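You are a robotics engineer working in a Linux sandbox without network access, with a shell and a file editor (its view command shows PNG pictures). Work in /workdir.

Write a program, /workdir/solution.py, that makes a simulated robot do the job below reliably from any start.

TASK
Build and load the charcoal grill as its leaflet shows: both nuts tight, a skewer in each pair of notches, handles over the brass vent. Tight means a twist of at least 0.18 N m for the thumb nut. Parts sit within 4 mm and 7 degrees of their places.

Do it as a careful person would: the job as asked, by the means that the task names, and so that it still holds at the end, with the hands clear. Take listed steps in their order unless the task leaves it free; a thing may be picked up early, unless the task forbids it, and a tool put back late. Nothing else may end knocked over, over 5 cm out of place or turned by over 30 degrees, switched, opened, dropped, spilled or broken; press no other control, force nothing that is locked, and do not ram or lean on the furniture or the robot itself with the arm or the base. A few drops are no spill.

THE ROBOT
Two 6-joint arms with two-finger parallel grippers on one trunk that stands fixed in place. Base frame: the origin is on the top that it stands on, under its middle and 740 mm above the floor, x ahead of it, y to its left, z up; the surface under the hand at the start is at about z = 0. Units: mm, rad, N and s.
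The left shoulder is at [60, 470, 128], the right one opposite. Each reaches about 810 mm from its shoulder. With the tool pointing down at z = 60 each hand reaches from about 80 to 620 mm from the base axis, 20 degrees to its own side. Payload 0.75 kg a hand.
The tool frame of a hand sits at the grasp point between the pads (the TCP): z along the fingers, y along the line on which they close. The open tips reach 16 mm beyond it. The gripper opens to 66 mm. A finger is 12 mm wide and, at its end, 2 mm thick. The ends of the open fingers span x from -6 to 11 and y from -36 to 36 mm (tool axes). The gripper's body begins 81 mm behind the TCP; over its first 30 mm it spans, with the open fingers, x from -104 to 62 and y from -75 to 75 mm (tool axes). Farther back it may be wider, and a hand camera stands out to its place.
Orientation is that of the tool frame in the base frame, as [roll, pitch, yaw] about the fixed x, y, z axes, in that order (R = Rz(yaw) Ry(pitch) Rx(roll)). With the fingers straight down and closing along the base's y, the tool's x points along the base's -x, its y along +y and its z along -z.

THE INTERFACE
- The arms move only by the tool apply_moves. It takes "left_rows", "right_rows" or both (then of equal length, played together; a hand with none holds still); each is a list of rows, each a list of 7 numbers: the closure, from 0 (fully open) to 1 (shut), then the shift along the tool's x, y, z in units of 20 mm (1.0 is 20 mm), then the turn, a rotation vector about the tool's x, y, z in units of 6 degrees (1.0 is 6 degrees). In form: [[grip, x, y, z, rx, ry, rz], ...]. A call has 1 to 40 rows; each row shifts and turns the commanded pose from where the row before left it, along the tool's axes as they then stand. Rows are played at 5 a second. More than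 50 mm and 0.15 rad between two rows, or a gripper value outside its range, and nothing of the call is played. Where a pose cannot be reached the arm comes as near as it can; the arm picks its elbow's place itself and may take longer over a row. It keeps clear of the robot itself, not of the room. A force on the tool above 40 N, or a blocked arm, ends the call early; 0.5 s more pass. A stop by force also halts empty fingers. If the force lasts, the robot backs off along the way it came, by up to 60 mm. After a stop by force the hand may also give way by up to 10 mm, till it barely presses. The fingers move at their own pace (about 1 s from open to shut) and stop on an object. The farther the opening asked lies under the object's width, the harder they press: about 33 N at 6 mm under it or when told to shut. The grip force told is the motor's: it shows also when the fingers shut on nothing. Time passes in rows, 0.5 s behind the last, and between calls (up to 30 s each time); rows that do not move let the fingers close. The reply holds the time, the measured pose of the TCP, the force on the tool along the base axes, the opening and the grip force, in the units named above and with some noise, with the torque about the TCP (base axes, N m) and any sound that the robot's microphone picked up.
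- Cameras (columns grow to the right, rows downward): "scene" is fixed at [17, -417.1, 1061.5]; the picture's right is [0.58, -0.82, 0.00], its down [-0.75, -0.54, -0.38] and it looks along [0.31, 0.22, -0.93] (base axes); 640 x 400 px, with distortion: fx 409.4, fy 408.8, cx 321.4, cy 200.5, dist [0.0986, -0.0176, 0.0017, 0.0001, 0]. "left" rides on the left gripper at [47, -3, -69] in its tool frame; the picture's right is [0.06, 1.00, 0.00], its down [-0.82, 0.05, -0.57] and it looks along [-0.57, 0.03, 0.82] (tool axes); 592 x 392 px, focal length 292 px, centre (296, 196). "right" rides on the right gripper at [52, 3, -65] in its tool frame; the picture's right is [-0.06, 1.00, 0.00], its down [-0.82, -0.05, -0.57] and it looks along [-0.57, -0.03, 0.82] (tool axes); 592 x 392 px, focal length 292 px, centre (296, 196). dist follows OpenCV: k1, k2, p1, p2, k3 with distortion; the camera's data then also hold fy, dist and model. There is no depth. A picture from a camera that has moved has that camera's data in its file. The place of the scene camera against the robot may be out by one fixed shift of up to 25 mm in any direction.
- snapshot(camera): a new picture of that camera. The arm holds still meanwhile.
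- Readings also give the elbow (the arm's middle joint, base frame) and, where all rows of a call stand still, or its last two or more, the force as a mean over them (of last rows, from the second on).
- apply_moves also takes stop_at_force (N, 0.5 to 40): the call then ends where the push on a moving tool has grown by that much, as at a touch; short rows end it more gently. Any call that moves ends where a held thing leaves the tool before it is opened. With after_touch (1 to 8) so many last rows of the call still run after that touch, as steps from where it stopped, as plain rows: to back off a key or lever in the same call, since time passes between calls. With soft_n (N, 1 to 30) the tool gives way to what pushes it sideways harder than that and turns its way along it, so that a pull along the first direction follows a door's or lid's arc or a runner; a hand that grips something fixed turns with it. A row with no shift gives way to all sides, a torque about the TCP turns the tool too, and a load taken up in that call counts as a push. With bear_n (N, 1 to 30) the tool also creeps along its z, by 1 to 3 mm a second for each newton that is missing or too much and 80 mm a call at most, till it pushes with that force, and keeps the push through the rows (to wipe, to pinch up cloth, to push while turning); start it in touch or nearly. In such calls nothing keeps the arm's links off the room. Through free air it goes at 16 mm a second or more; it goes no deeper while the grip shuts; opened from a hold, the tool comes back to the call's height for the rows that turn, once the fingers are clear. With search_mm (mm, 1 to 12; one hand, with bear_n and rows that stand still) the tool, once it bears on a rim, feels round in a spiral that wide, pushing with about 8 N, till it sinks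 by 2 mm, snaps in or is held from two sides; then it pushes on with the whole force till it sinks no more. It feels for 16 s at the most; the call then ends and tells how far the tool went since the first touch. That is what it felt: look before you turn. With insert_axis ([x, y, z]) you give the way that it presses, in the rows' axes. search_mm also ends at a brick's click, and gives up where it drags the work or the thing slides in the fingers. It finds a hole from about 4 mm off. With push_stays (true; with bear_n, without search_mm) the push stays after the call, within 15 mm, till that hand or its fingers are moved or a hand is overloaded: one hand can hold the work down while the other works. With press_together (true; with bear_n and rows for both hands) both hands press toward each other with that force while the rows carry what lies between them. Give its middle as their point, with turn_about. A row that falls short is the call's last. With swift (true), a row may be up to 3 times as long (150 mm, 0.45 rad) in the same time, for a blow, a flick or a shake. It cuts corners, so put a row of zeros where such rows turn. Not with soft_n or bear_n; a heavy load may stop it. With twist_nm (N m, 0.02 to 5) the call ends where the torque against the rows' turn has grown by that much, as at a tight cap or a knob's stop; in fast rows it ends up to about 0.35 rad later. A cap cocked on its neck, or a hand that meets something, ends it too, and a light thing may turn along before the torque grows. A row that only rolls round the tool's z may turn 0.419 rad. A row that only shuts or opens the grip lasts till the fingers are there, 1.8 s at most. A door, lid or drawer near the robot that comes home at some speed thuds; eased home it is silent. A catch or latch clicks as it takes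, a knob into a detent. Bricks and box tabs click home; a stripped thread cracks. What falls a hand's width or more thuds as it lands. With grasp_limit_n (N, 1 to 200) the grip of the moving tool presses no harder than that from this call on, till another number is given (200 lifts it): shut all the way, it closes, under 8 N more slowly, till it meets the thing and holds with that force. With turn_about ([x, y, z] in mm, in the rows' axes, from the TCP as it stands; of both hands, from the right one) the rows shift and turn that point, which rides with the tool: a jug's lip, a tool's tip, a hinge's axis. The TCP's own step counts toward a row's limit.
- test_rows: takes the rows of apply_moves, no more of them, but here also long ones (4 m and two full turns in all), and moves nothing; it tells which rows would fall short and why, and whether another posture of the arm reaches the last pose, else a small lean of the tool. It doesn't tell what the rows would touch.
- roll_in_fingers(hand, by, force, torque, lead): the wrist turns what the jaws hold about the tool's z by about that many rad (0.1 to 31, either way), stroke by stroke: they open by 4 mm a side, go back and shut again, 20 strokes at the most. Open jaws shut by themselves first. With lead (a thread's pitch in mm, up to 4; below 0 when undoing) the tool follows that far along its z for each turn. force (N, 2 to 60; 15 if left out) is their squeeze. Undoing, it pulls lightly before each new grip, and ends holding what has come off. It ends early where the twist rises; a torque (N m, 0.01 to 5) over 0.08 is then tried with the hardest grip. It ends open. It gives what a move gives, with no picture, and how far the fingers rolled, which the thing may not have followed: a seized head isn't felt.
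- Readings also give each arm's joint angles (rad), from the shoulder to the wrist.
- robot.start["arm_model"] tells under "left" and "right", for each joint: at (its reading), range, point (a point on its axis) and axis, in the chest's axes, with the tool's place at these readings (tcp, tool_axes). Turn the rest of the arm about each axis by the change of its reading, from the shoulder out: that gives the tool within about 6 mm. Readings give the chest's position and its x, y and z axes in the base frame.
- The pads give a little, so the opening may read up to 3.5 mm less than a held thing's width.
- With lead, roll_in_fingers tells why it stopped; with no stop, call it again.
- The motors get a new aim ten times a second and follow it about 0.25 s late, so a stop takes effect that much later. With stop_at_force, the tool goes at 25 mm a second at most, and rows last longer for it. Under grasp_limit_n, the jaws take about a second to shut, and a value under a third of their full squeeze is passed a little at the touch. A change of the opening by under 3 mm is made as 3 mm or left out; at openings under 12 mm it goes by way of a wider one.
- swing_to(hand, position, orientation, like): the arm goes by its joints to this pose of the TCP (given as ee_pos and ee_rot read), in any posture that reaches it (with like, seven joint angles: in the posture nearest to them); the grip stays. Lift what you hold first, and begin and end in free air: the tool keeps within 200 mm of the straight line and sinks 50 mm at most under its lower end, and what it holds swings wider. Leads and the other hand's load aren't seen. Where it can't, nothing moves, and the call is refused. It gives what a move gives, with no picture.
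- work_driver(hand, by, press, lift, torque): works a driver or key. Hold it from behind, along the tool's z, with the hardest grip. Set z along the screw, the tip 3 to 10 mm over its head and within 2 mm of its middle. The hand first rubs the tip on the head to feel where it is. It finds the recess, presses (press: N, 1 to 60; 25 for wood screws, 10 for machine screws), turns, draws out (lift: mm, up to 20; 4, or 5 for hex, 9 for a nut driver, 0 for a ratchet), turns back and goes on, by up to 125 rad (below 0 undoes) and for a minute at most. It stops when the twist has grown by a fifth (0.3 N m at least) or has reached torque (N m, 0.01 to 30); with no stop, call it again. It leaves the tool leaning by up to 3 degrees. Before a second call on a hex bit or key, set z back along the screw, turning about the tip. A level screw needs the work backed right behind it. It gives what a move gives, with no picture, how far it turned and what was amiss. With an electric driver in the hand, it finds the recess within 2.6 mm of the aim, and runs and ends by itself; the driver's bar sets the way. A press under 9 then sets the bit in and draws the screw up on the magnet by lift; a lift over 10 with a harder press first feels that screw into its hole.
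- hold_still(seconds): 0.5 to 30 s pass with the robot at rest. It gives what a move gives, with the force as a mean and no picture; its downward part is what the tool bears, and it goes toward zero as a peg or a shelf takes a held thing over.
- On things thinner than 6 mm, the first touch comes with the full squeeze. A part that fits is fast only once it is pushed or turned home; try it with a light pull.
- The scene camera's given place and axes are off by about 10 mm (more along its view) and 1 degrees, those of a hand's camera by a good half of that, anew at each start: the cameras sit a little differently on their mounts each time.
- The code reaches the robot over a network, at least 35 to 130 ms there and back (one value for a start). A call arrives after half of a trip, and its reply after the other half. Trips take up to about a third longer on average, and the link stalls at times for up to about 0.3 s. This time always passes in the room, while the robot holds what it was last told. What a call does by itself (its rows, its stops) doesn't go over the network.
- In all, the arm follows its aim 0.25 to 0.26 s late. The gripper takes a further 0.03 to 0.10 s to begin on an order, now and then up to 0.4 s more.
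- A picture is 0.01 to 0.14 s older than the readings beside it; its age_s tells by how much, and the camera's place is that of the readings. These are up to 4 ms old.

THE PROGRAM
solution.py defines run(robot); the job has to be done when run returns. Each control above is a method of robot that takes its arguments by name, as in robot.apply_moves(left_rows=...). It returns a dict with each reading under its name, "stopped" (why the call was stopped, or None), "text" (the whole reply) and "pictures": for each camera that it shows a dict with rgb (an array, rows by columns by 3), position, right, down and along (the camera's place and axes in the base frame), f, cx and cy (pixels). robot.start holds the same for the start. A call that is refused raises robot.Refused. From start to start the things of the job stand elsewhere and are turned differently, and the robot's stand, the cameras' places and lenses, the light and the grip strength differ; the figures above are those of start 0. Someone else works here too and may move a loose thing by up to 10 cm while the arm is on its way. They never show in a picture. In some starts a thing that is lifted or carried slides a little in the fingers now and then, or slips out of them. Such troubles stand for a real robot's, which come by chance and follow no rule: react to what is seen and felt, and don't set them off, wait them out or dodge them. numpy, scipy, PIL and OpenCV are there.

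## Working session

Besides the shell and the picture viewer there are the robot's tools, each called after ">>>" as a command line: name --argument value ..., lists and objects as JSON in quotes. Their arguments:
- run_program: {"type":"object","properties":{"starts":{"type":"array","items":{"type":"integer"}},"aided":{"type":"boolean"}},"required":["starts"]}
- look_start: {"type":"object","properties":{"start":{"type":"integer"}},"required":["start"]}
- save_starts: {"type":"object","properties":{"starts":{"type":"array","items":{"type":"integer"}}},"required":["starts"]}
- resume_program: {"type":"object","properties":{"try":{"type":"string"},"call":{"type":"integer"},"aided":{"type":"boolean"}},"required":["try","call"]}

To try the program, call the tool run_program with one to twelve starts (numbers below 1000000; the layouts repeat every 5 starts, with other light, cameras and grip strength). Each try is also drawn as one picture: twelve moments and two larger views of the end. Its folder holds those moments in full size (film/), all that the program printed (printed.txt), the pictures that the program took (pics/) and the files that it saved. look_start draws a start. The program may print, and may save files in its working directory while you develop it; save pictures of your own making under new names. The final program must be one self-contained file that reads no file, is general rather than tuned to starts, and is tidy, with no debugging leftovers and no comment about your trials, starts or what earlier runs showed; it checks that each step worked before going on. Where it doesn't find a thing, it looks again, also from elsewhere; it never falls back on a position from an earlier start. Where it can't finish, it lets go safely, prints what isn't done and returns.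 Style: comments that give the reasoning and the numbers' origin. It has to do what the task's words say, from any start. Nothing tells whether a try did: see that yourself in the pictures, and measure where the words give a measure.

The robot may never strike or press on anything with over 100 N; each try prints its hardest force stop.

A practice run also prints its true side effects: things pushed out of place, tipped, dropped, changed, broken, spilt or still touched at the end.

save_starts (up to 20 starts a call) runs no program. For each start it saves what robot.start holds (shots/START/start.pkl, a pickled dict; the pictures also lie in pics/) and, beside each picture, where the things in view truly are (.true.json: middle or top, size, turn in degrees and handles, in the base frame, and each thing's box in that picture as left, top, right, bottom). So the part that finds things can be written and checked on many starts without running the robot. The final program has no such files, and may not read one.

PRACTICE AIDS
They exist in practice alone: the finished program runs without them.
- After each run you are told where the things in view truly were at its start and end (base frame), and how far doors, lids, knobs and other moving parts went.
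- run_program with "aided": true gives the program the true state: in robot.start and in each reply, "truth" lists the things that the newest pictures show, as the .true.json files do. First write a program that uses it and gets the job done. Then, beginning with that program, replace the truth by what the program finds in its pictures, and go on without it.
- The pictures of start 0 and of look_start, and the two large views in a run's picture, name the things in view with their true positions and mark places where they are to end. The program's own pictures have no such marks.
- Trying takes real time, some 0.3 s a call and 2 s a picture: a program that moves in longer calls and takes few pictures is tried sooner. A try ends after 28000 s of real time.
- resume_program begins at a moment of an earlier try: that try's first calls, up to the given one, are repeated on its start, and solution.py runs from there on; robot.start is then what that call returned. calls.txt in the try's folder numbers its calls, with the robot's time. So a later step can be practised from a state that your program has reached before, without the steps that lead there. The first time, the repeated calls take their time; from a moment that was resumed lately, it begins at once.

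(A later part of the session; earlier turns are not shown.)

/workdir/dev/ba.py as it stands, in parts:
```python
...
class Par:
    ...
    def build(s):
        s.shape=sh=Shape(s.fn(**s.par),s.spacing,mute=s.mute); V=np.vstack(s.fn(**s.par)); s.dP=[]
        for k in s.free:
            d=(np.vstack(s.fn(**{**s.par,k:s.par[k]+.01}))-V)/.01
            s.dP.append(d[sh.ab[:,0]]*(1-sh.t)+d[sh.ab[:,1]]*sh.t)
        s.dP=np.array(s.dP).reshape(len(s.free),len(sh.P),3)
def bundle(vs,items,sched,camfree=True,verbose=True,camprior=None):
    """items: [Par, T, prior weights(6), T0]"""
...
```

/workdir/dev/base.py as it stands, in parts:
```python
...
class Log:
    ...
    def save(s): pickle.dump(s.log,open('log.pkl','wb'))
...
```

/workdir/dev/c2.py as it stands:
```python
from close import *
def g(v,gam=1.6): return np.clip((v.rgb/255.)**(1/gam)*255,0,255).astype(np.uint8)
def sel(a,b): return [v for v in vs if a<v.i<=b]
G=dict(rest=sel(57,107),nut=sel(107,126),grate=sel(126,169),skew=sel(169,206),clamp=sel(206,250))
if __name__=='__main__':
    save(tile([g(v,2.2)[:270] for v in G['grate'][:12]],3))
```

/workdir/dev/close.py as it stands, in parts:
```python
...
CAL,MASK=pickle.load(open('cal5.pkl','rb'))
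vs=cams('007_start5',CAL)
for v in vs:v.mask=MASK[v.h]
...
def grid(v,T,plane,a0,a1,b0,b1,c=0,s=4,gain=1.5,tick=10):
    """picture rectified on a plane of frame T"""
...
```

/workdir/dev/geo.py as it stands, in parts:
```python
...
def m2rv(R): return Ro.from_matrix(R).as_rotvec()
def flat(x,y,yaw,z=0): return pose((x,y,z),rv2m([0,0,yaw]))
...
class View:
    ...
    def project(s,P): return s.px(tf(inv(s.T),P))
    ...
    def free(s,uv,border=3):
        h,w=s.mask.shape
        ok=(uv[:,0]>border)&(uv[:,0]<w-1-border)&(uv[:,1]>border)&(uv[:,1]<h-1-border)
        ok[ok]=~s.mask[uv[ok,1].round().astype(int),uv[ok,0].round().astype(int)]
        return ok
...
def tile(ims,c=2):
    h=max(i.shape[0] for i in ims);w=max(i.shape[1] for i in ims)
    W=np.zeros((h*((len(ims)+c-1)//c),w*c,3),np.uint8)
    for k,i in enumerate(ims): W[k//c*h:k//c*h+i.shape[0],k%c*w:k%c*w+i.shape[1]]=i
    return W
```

>>> run_program --starts '[20,21,22,23,24]'

```text
start 20: the program ran to its end; ended at 299 s after 220 calls; force stops 0; side effects: none; picture: runs/009_start20/film.png
truly, at the start (base frame, mm): grill case middle [248.0, -140.0, 53.0], turned -90.0 degrees; long firebrick middle [273.0, 31.0, 39.0], turned 4.0 degrees; long firebrick middle [275.0, 89.0, 39.0], turned -18.0 degrees; long firebrick middle [412.0, 37.0, 39.0], turned -14.0 degrees; long firebrick middle [407.0, 101.0, 39.0], turned -6.0 degrees; short firebrick middle [211.0, 144.0, 39.0], turned 6.0 degrees; short firebrick middle [367.0, 154.0, 39.0], turned -2.0 degrees; fire grate middle [491.0, -469.0, 9.0], turned -76.0 degrees; charcoal log middle [483.0, -41.0, 13.0], turned 0.0 degrees; charcoal log middle [383.0, -89.0, 13.0], turned -1.0 degrees; charcoal log middle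 [482.0, -241.0, 13.0], turned 0.0 degrees; brick clamp middle [262.0, 220.0, 14.0], turned -80.0 degrees; brick clamp middle [425.0, 244.0, 14.0], turned -118.0 degrees; skewer rest middle [339.0, -194.0, 10.0], turned -91.0 degrees; skewer rest middle [437.0, -115.0, 10.0], turned -94.0 degrees; tuna skewer middle [254.0, -392.0, 15.0], turned -65.0 degrees
truly, at the end (base frame, mm): grill case middle [248.0, -140.0, 53.0], turned -90.0 degrees; long firebrick middle [273.0, 31.0, 39.0], turned 4.0 degrees; long firebrick middle [275.0, 89.0, 39.0], turned -18.0 degrees; long firebrick middle [412.0, 37.0, 39.0], turned -14.0 degrees; long firebrick middle [407.0, 101.0, 39.0], turned -6.0 degrees; short firebrick middle [211.0, 144.0, 39.0], turned 6.0 degrees; short firebrick middle [367.0, 154.0, 39.0], turned -2.0 degrees; fire grate middle [491.0, -469.0, 9.0], turned -76.0 degrees; charcoal log middle [483.0, -41.0, 13.0], turned 0.0 degrees; charcoal log middle [383.0, -89.0, 13.0], turned -1.0 degrees; charcoal log middle [482.0, -241.0, 13.0], turned 0.0 degrees; brick clamp middle [262.0, 220.0, 14.0], turned -80.0 degrees; brick clamp middle [425.0, 244.0, 14.0], turned -118.0 degrees; skewer rest middle [339.0, -194.0, 10.0], turned -91.0 degrees; skewer rest middle [437.0, -115.0, 10.0], turned -94.0 degrees; tuna skewer middle [254.0, -392.0, 15.0], turned -65.0 degrees
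skip right

start 21: the program ran to its end; ended at 315 s after 220 calls; force stops 0; side effects: none; picture: runs/009_start21/film.png
truly, at the start (base frame, mm): grill case middle [286.0, -145.0, 53.0], turned -78.0 degrees; long firebrick middle [182.0, 18.0, 39.0], turned 6.0 degrees; long firebrick middle [187.0, 81.0, 39.0], turned -29.0 degrees; long firebrick middle [460.0, 85.0, 39.0], turned -5.0 degrees; long firebrick middle [365.0, 133.0, 39.0], turned 1.0 degrees; short firebrick middle [159.0, 186.0, 39.0], turned 18.0 degrees; short firebrick middle [437.0, 221.0, 39.0], turned -21.0 degrees; fire grate middle [527.0, -399.0, 9.0], turned -82.0 degrees; charcoal log middle [496.0, 6.0, 13.0], turned 5.0 degrees; charcoal log middle [504.0, -94.0, 13.0], turned 5.0 degrees; charcoal log middle [515.0, -245.0, 13.0], turned 20.0 degrees; brick clamp middle [172.0, 288.0, 14.0], turned -65.0 degrees; brick clamp middle [382.0, 326.0, 14.0], turned -87.0 degrees; skewer rest middle [401.0, -82.0, 10.0], turned -79.0 degrees; skewer rest middle [458.0, -57.0, 10.0], turned -88.0 degrees; tuna skewer middle [350.0, -379.0, 15.0], turned -85.0 degrees
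truly, at the end (base frame, mm): grill case middle [286.0, -145.0, 53.0], turned -78.0 degrees; long firebrick middle [182.0, 18.0, 39.0], turned 6.0 degrees; long firebrick middle [187.0, 81.0, 39.0], turned -29.0 degrees; long firebrick middle [460.0, 85.0, 39.0], turned -5.0 degrees; long firebrick middle [365.0, 133.0, 39.0], turned 1.0 degrees; short firebrick middle [159.0, 186.0, 39.0], turned 18.0 degrees; short firebrick middle [437.0, 221.0, 39.0], turned -21.0 degrees; fire grate middle [527.0, -399.0, 9.0], turned -82.0 degrees; charcoal log middle [496.0, 6.0, 13.0], turned 5.0 degrees; charcoal log middle [504.0, -94.0, 13.0], turned 5.0 degrees; charcoal log middle [515.0, -245.0, 13.0], turned 20.0 degrees; brick clamp middle [172.0, 288.0, 14.0], turned -65.0 degrees; brick clamp middle [382.0, 326.0, 14.0], turned -87.0 degrees; skewer rest middle [401.0, -82.0, 10.0], turned -79.0 degrees; skewer rest middle [458.0, -57.0, 10.0], turned -88.0 degrees; tuna skewer middle [350.0, -379.0, 15.0], turned -85.0 degrees
skip right

start 22: the program ran to its end; ended at 296 s after 220 calls; force stops 0; side effects: none; picture: runs/009_start22/film.png
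truly, at the start (base frame, mm): grill case middle [270.0, -140.0, 53.0], turned -98.0 degrees; long firebrick middle [256.0, 42.0, 39.0], turned 2.0 degrees; long firebrick middle [233.0, 103.0, 39.0], turned -13.0 degrees; long firebrick middle [447.0, 46.0, 39.0], turned 1.0 degrees; long firebrick middle [407.0, 100.0, 39.0], turned -6.0 degrees; short firebrick middle [231.0, 153.0, 39.0], turned -11.0 degrees; short firebrick middle [346.0, 173.0, 39.0], turned -23.0 degrees; fire grate middle [459.0, -471.0, 9.0], turned -86.0 degrees; charcoal log middle [497.0, -20.0, 13.0], turned 13.0 degrees; charcoal log middle [484.0, -153.0, 13.0], turned 9.0 degrees; charcoal log middle [489.0, -242.0, 13.0], turned -12.0 degrees; brick clamp middle [194.0, 246.0, 14.0], turned -117.0 degrees; brick clamp middle [589.0, 129.0, 14.0], turned -58.0 degrees; skewer rest middle [382.0, -159.0, 10.0], turned -97.0 degrees; skewer rest middle [437.0, -166.0, 10.0], turned -90.0 degrees; tuna skewer middle [276.0, -363.0, 15.0], turned -89.0 degrees
truly, at the end (base frame, mm): grill case middle [270.0, -140.0, 53.0], turned -98.0 degrees; long firebrick middle [256.0, 42.0, 39.0], turned 2.0 degrees; long firebrick middle [233.0, 103.0, 39.0], turned -13.0 degrees; long firebrick middle [447.0, 46.0, 39.0], turned 1.0 degrees; long firebrick middle [407.0, 100.0, 39.0], turned -6.0 degrees; short firebrick middle [231.0, 153.0, 39.0], turned -11.0 degrees; short firebrick middle [346.0, 173.0, 39.0], turned -23.0 degrees; fire grate middle [459.0, -471.0, 9.0], turned -86.0 degrees; charcoal log middle [497.0, -20.0, 13.0], turned 13.0 degrees; charcoal log middle [484.0, -153.0, 13.0], turned 9.0 degrees; charcoal log middle [489.0, -242.0, 13.0], turned -12.0 degrees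; brick clamp middle [194.0, 246.0, 14.0], turned -117.0 degrees; brick clamp middle [589.0, 129.0, 14.0], turned -58.0 degrees; skewer rest middle [382.0, -159.0, 10.0], turned -97.0 degrees; skewer rest middle [437.0, -166.0, 10.0], turned -90.0 degrees; tuna skewer middle [276.0, -363.0, 15.0], turned -89.0 degrees
skip right

start 23: the program ran to its end; ended at 300 s after 220 calls; force stops 0; side effects: none; picture: runs/009_start23/film.png
truly, at the start (base frame, mm): grill case middle [259.0, -138.0, 53.0], turned -72.0 degrees; long firebrick middle [181.0, 43.0, 39.0], turned -3.0 degrees; long firebrick middle [207.0, 135.0, 39.0], turned -1.0 degrees; long firebrick middle [419.0, 71.0, 39.0], turned 5.0 degrees; long firebrick middle [367.0, 128.0, 39.0], turned 7.0 degrees; short firebrick middle [281.0, 189.0, 39.0], turned -3.0 degrees; short firebrick middle [393.0, 193.0, 39.0], turned 5.0 degrees; fire grate middle [533.0, -399.0, 9.0], turned -97.0 degrees; charcoal log middle [491.0, -8.0, 13.0], turned 1.0 degrees; charcoal log middle [494.0, -96.0, 13.0], turned 5.0 degrees; charcoal log middle [507.0, -181.0, 13.0], turned 9.0 degrees; brick clamp middle [273.0, 251.0, 14.0], turned -81.0 degrees; brick clamp middle [457.0, 278.0, 14.0], turned -108.0 degrees; skewer rest middle [382.0, -73.0, 10.0], turned -85.0 degrees; skewer rest middle [448.0, -97.0, 10.0], turned -80.0 degrees; tuna skewer middle [347.0, -354.0, 15.0], turned -101.0 degrees
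truly, at the end (base frame, mm): grill case middle [259.0, -138.0, 53.0], turned -72.0 degrees; long firebrick middle [181.0, 43.0, 39.0], turned -3.0 degrees; long firebrick middle [207.0, 135.0, 39.0], turned -1.0 degrees; long firebrick middle [419.0, 71.0, 39.0], turned 5.0 degrees; long firebrick middle [367.0, 128.0, 39.0], turned 7.0 degrees; short firebrick middle [281.0, 189.0, 39.0], turned -3.0 degrees; short firebrick middle [393.0, 193.0, 39.0], turned 5.0 degrees; fire grate middle [533.0, -399.0, 9.0], turned -97.0 degrees; charcoal log middle [491.0, -8.0, 13.0], turned 1.0 degrees; charcoal log middle [494.0, -96.0, 13.0], turned 5.0 degrees; charcoal log middle [507.0, -181.0, 13.0], turned 9.0 degrees; brick clamp middle [273.0, 251.0, 14.0], turned -81.0 degrees; brick clamp middle [457.0, 278.0, 14.0], turned -108.0 degrees; skewer rest middle [382.0, -73.0, 10.0], turned -85.0 degrees; skewer rest middle [448.0, -97.0, 10.0], turned -80.0 degrees; tuna skewer middle [347.0, -354.0, 15.0], turned -101.0 degrees
skip right

start 24: the program ran to its end; ended at 298 s after 220 calls; force stops 0; side effects: none; picture: runs/009_start24/film.png
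truly, at the start (base frame, mm): grill case middle [271.0, -159.0, 53.0], turned -98.0 degrees; long firebrick middle [287.0, 47.0, 39.0], turned -21.0 degrees; long firebrick middle [423.0, 56.0, 39.0], turned 1.0 degrees; long firebrick middle [419.0, 111.0, 39.0], turned -6.0 degrees; short firebrick middle [306.0, 122.0, 39.0], turned -12.0 degrees; short firebrick middle [483.0, 150.0, 39.0], turned -2.0 degrees; fire grate middle [509.0, -459.0, 9.0], turned -58.0 degrees; charcoal log middle [491.0, -27.0, 13.0], turned 10.0 degrees; charcoal log middle [492.0, -137.0, 13.0], turned -2.0 degrees; charcoal log middle [486.0, -267.0, 13.0], turned -9.0 degrees; brick clamp middle [306.0, 261.0, 14.0], turned -108.0 degrees; brick clamp middle [522.0, 247.0, 14.0], turned -108.0 degrees; skewer rest middle [399.0, -93.0, 10.0], turned -89.0 degrees; skewer rest middle [440.0, -94.0, 10.0], turned -91.0 degrees; tuna skewer middle [299.0, -405.0, 15.0], turned -92.0 degrees; tuna skewer middle [297.0, -450.0, 15.0], turned -92.0 degrees
truly, at the end (base frame, mm): grill case middle [271.0, -159.0, 53.0], turned -98.0 degrees; long firebrick middle [287.0, 47.0, 39.0], turned -21.0 degrees; long firebrick middle [170.0, 137.0, 39.0], turned -10.0 degrees; short firebrick middle [306.0, 122.0, 39.0], turned -12.0 degrees; fire grate middle [509.0, -459.0, 9.0], turned -58.0 degrees; charcoal log middle [491.0, -27.0, 13.0], turned 10.0 degrees; charcoal log middle [492.0, -137.0, 13.0], turned -2.0 degrees; charcoal log middle [486.0, -267.0, 13.0], turned -9.0 degrees; brick clamp middle [306.0, 261.0, 14.0], turned -108.0 degrees; brick clamp middle [522.0, 247.0, 14.0], turned -108.0 degrees; skewer rest middle [399.0, -93.0, 10.0], turned -89.0 degrees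; skewer rest middle [440.0, -94.0, 10.0], turned -91.0 degrees; tuna skewer middle [299.0, -405.0, 15.0], turned -92.0 degrees; tuna skewer middle [297.0, -450.0, 15.0], turned -92.0 degrees; tuna skewer middle [295.0, -496.0, 15.0], turned -92.0 degrees; tuna skewer middle [294.0, -541.0, 15.0], turned -92.0 degrees
skip right
```

```bash
cd /workdir/dev && export OMP_NUM_THREADS=1 OPENBLAS_NUM_THREADS=1 && sed -i 's/007_start5/008_start5/' close.py && sed -i 's/^G=dict.*/G=dict(leaf=sel(0,11),log=sel(11,31),rest=sel(31,86),nut=sel(86,117),grate=sel(117,127),skew=sel(127,164),clamp=sel(164,208))/' c2.py && cat > c4.py <<'E'
from c2 import *
V=G['rest']
T=flat(437,-115,np.radians(-94))
E=[tf(inv(T),v.T[:3,3]).round(0) for v in V]
for k,e in enumerate(E): print(k,e,end=';')
top=sorted(range(len(V)),key=lambda k:abs(E[k][1])/E[k][2])
ims=[grid(V[k],T,'xy',-30,112,-14,14,4,6,1.2) for k in top[:6]]+[grid(V[k],T,'xz',-30,112,-5,25,0,6,1.2) for k in top[-8:]]
print(top)
save(tile(ims,2))
E
python c4.py
```

```text
0 [113.  29. 143.];1 [ 52. -34. 157.];2 [111.  -4. 149.];3 [ 99. -64. 129.];4 [ 63. -28. 149.];5 [ 86. -50. 145.];6 [171.  74. 117.];7 [179.   1. 132.];8 [105. -27. 141.];9 [155.   2. 115.];10 [ 63.  39. 134.];11 [ 42.  11. 161.];12 [  9. -56. 127.];13 [ 81.  21. 158.];14 [ 35. -65. 151.];15 [ 78.   3. 130.];16 [ 50.  35. 159.];17 [ 52. -43. 135.];[7, 9, 15, 2, 11, 13, 4, 8, 0, 1, 16, 10, 17, 5, 14, 12, 3, 6]
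```

View /workdir/v/a.png

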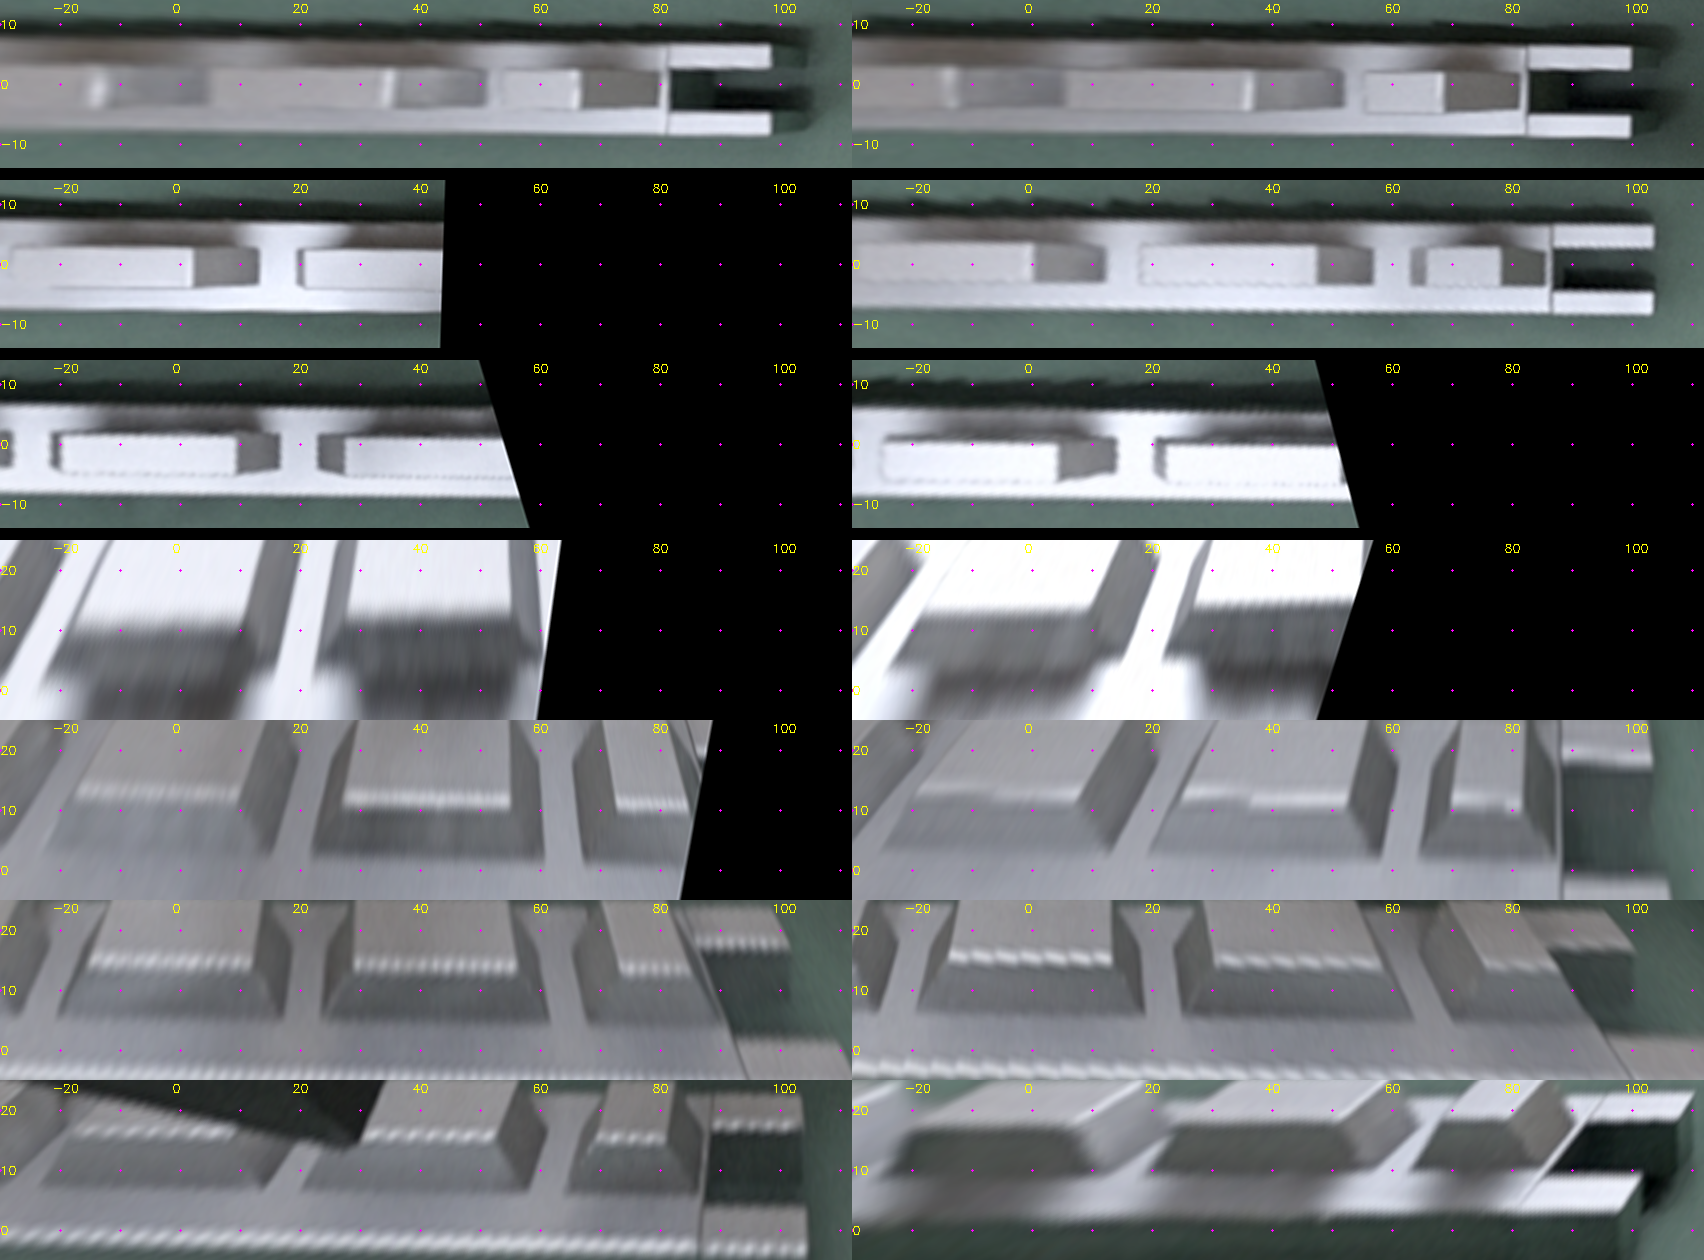

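```bash
cd /workdir/dev && export OMP_NUM_THREADS=1 OPENBLAS_NUM_THREADS=1 && cat > c5.py <<'E'
from c2 import *
def restf(l,w,h,lb,sl,tw,H,p,nb,nt,eb,et):
    S=[box(-lb,lb,-w,w,0,h)]
    for s in(-1,1):
        for t in(-1,1): S.append(box(s*lb,s*l,t*sl,t*w,0,h))
    n=np.array([-1.5,-.5,.5,1.5])*p
    b=[-eb,*np.c_[n-nb,n+nb].ravel(),eb];t=[-et,*np.c_[n-nt,n+nt].ravel(),et]
    for k in range(5): S.append(np.vstack([box(b[2*k],b[2*k+1],-tw,tw,h,h)[::2],box(t[2*k],t[2*k+1],-tw,tw,H,H)[::2]]))
    return S
def clampf(w,l,zt,th,ft,px,py,pr,pz):
    S=[box(-w,w,-l,l,zt-th,zt)]
    for s in(-1,1): S+=[box(-w,w,s*l,s*(l-ft),0,zt-th),cyl(px,s*py,pr,zt,pz)]
    return S
def logf(a,b,l,h): return [np.array([[x,y,z] for y in(-l,l) for x,z in((a,h/2),(-a,h/2),(b,0),(-b,0),(b,h),(-b,h))])]
def go(V,fn,par,Ts):
    for v in V: v.T0=v.T.copy()
    p=Par(fn,par,list(par),2)
    items=[[p,T,[1,1,1,1e4,1e4,1e3],T.copy()] for T in Ts]
    fr=p.free;p.free=[];p.build();bundle(V,items,[(7,3),(5,2),(4,1.5)],camprior=np.array([30]*3+[3e6]*3),verbose=False)
    p.free=fr;p.build();bundle(V,items,[(4,1.5),(3,1),(3,.7),(2,.6)],camprior=np.array([10]*3+[1e6]*3),verbose=False)
    for i in items: print(i[1][:3,3],np.degrees(m2rv(i[1][:3,:3])))
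    return items
go(G['rest'],restf,dict(l=104,w=7,h=12,lb=88,sl=3.5,tw=3,H=20,p=42,nb=3,nt=7.5,eb=86,et=82),[flat(437,-115,np.radians(-94))])
go(G['clamp'],clampf,dict(w=27.5,l=66.5,zt=15,th=3,ft=3,px=-15.5,py=54.5,pr=2.5,pz=27),[flat(425,244,np.radians(-118))])
go(G['log']+G['rest'],logf,dict(a=15,b=7.5,l=35,h=26),[flat(483,-41,0),flat(383,-89,0),flat(482,-241,0)])
ims=[]
for v in G['nut']:
    for P in ([385,-270,8],[425,-270,8]):
        u=v.project(np.array(P,float))
        if v.free(u[None],20)[0]: ims.append(cv2.resize(cv2.getRectSubPix(g(v,1.3),(90,90),tuple(u)),None,fx=3,fy=3,interpolation=cv2.INTER_CUBIC))
A=tile(ims[:12],6)
T=flat(254,-392,np.radians(-65+90))
B=tile([grid(v,T,'xy',-95,95,-70,25,15,2.8,1.3) for v in G['skew'][:6]],3)
save(tile([A,B],1))
save(tile([cv2.resize(g(v,1.2)[::-1,::-1][150:],None,fx=1.6,fy=1.6,interpolation=cv2.INTER_CUBIC) for v in G['leaf']],2),'/workdir/v/b.png')
E
python c5.py
```

```text
{'l': (104.0, 0.14), 'w': (7.01, 0.01), 'h': (10.16, 0.12), 'lb': (88.15, 0.14), 'sl': (3.37, 0.03), 'tw': (3.02, 0.02), 'H': (19.34, 0.12), 'p': (42.0, 0.07), 'nb': (2.92, 0.1), 'nt': (8.0, 0.04), 'eb': (87.18, 0.22), 'et': (82.11, 0.13)}
[ 436.82 -114.94    1.91] [  0.12  -0.35 -94.5 ]
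{'w': (27.45, 0.03), 'l': (66.27, 0.08), 'zt': (15.07, 0.27), 'th': (2.77, 0.05), 'ft': (3.49, 0.11), 'px': (-15.64, 0.06), 'py': (53.99, 0.07), 'pr': (2.47, 0.03), 'pz': (25.26, 0.29)}
[425.01 244.29   1.55] [  -0.08   -0.11 -117.91]
{'a': (14.65, 0.03), 'b': (7.58, 0.03), 'l': (34.47, 0.06), 'h': (24.86, 0.08)}
[483.67 -41.45   1.96] [ 0.29 -0.1  -0.25]
[383.39 -89.14   1.99] [ 0.06  0.16 -1.08]
[ 481.64 -241.25    2.35] [-0.25  0.27 -0.8 ]
```

View /workdir/v/a.png

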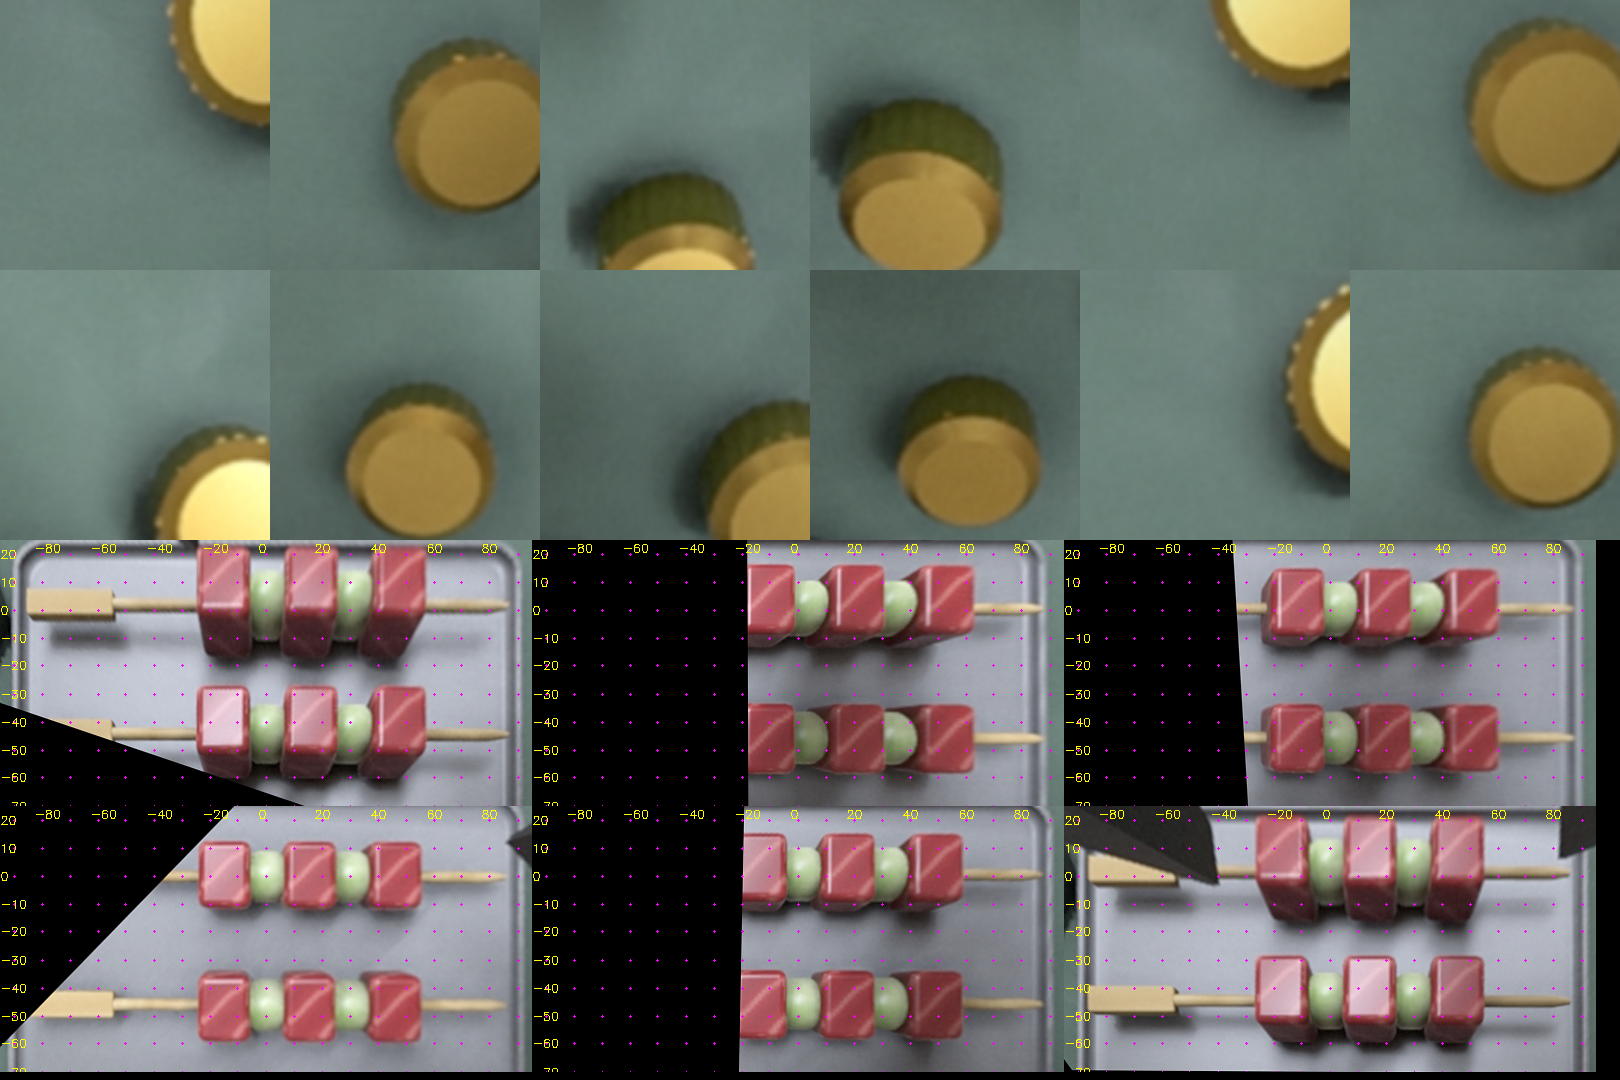

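View /workdir/v/b.png

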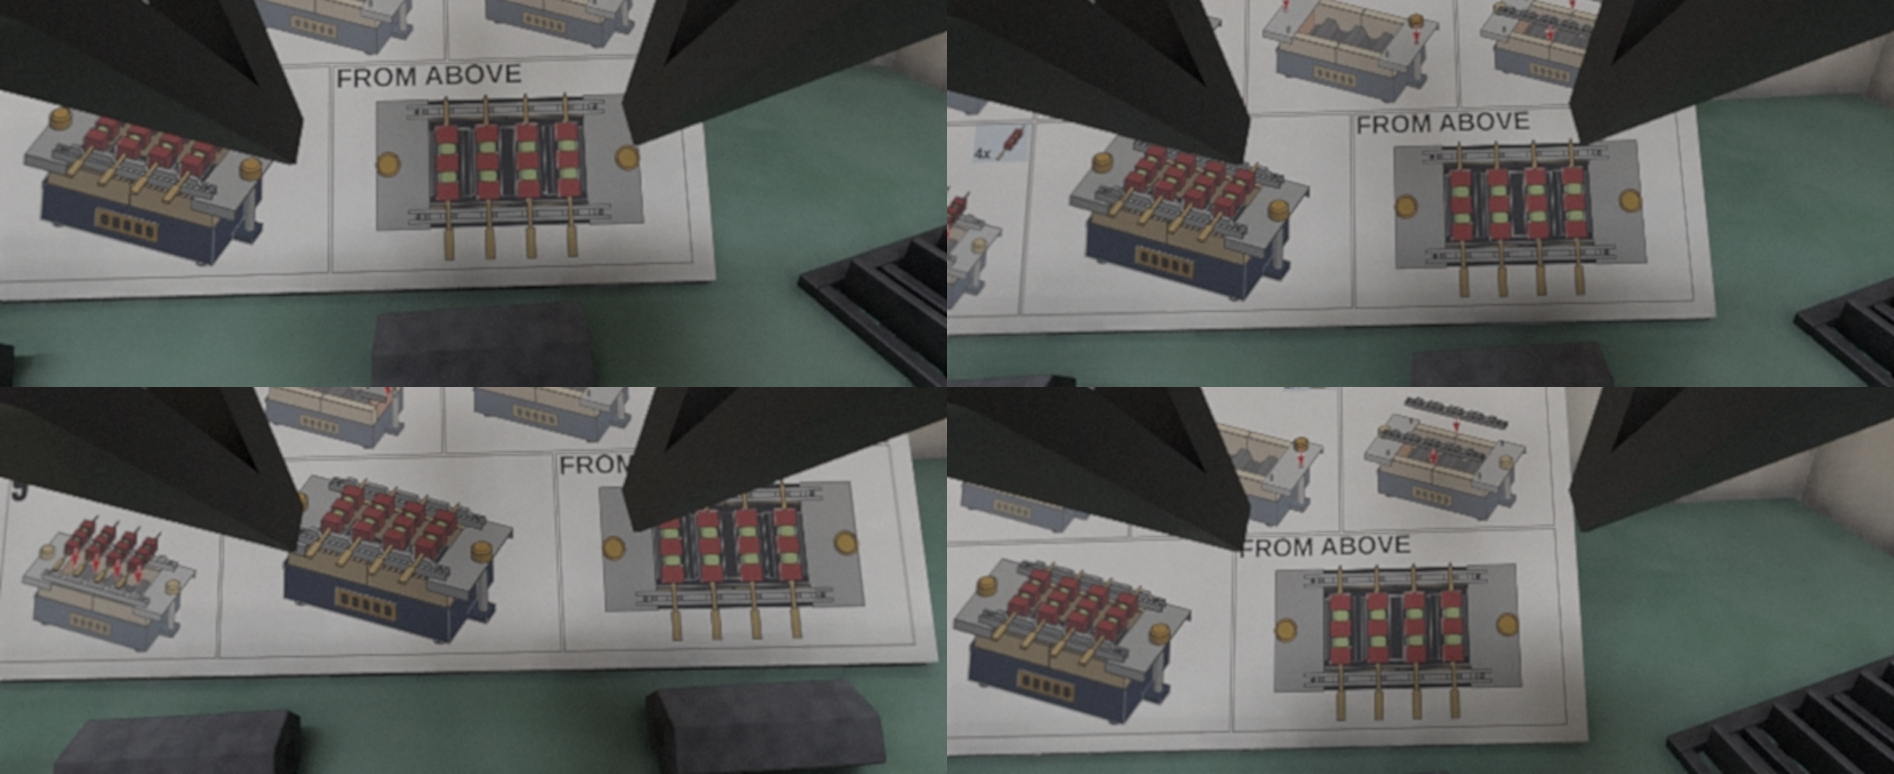

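```bash
cd /workdir/dev && export OMP_NUM_THREADS=1 OPENBLAS_NUM_THREADS=1 && sed -i '/^go(G/,$d' c5.py && cat > c6.py <<'E'
from c5 import *
def nutf(r,h,rt,H): return [np.vstack([cyl(0,0,r,0,h,24),cyl(0,0,rt,H,H,24)[:24]])]
def skf(cw,cl,cz0,cz1,p,hw,h0,h1,ht,sz,sr,tip):
    S=[box(k*p-cl,k*p+cl,-cw,cw,cz0,cz1) for k in(-1,0,1)]
    S+=[box(h0,h1,-hw,hw,sz-ht,sz+ht),cyl(0,sz,sr,h1,tip,12)[:,[2,0,1]]]
    return S
Ps=[]
for v in G['nut']:
    r=v.rgb.astype(float);m=((r[...,0]>1.5*r[...,2])&(r[...,0]>r[...,1]*1.02)&(r[...,1]>1.3*r[...,2])&~v.mask).astype(np.uint8)
    n,l,s,c=cv2.connectedComponentsWithStats(m)
    Ps+=[v.at(*c[k],18)[:2] for k in range(1,n) if s[k,4]>800]
print(np.array(Ps).round().tolist())
Ps=np.array(Ps);Ts=[flat(*np.median(Ps[(Ps[:,0]>405)==b],0),0,2) for b in(0,1)]
go(G['nut'],nutf,dict(r=12,h=13,rt=9,H=16),Ts)
T=flat(254,-392,np.radians(25),6)@flat(15,0,0)
it=go(G['skew'],skf,dict(cw=10.5,cl=9,cz0=0,cz1=21,p=29,hw=4.5,h0=-99,h1=-69,ht=2,sz=10.5,sr=2,tip=69),[T@flat(0,-45*k,0) for k in range(3)])
T=it[0][1]
ims=[]
for v in G['skew']:
    e=tf(inv(T),v.T[:3,3]);print(e.round(),end='')
    if abs(e[1])>.45*e[2]: ims.append(grid(v,T,'xz',-110,80,-10,30,0,5,1.3))
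for v in G['skew'][:4]: ims.append(grid(v,T,'xy',-110,80,-20,25,10.5,5,1.3))
save(tile(ims,2))
E
python c6.py
```

```text
[[385.0, -247.0], [428.0, -260.0], [429.0, -264.0], [385.0, -250.0], [314.0, 323.0], [385.0, -246.0], [428.0, -260.0], [385.0, -249.0], [429.0, -262.0], [383.0, -249.0], [427.0, -263.0], [385.0, -247.0], [428.0, -261.0], [382.0, -246.0], [427.0, -260.0], [386.0, -248.0], [429.0, -261.0], [383.0, -249.0], [427.0, -263.0], [432.0, -263.0], [387.0, -250.0]]
{'r': (12.76, 0.03), 'h': (12.4, 0.13), 'rt': (10.21, 0.03), 'H': (15.35, 0.14)}
[ 384.78 -246.23    2.71] [-0.16 -0.05  0.25]
[ 430.3  -260.68    2.77] [-0.15 -0.12 -0.6 ]
{'cw': (10.57, 0.03), 'cl': (8.74, 0.02), 'cz0': (1.14, 0.33), 'cz1': (20.42, 0.3), 'p': (28.58, 0.06), 'hw': (4.49, 0.05), 'h0': (-98.99, 0.24), 'h1': (-68.66, 0.17), 'ht': (1.43, 0.07), 'sz': (10.75, 0.31), 'sr': (1.94, 0.02), 'tip': (69.14, 0.2)}
[ 266.98 -386.03    5.44] [-1.12 -0.79 24.43]
[ 286.1  -427.26    5.45] [-1.08 -0.63 24.68]
[ 305.25 -468.42    5.51] [ 0.84 -0.66 25.11]
[ -16. -119.  137.][-65. -45. 124.][-70. -48. 163.][-21. -18. 199.][-37. -41. 144.][   6. -107.  140.][-40. -97. 134.][-66. -64. 147.][-51. -65. 159.][-41. -74. 153.][ -20. -104.  137.][-40. -72. 133.]
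```

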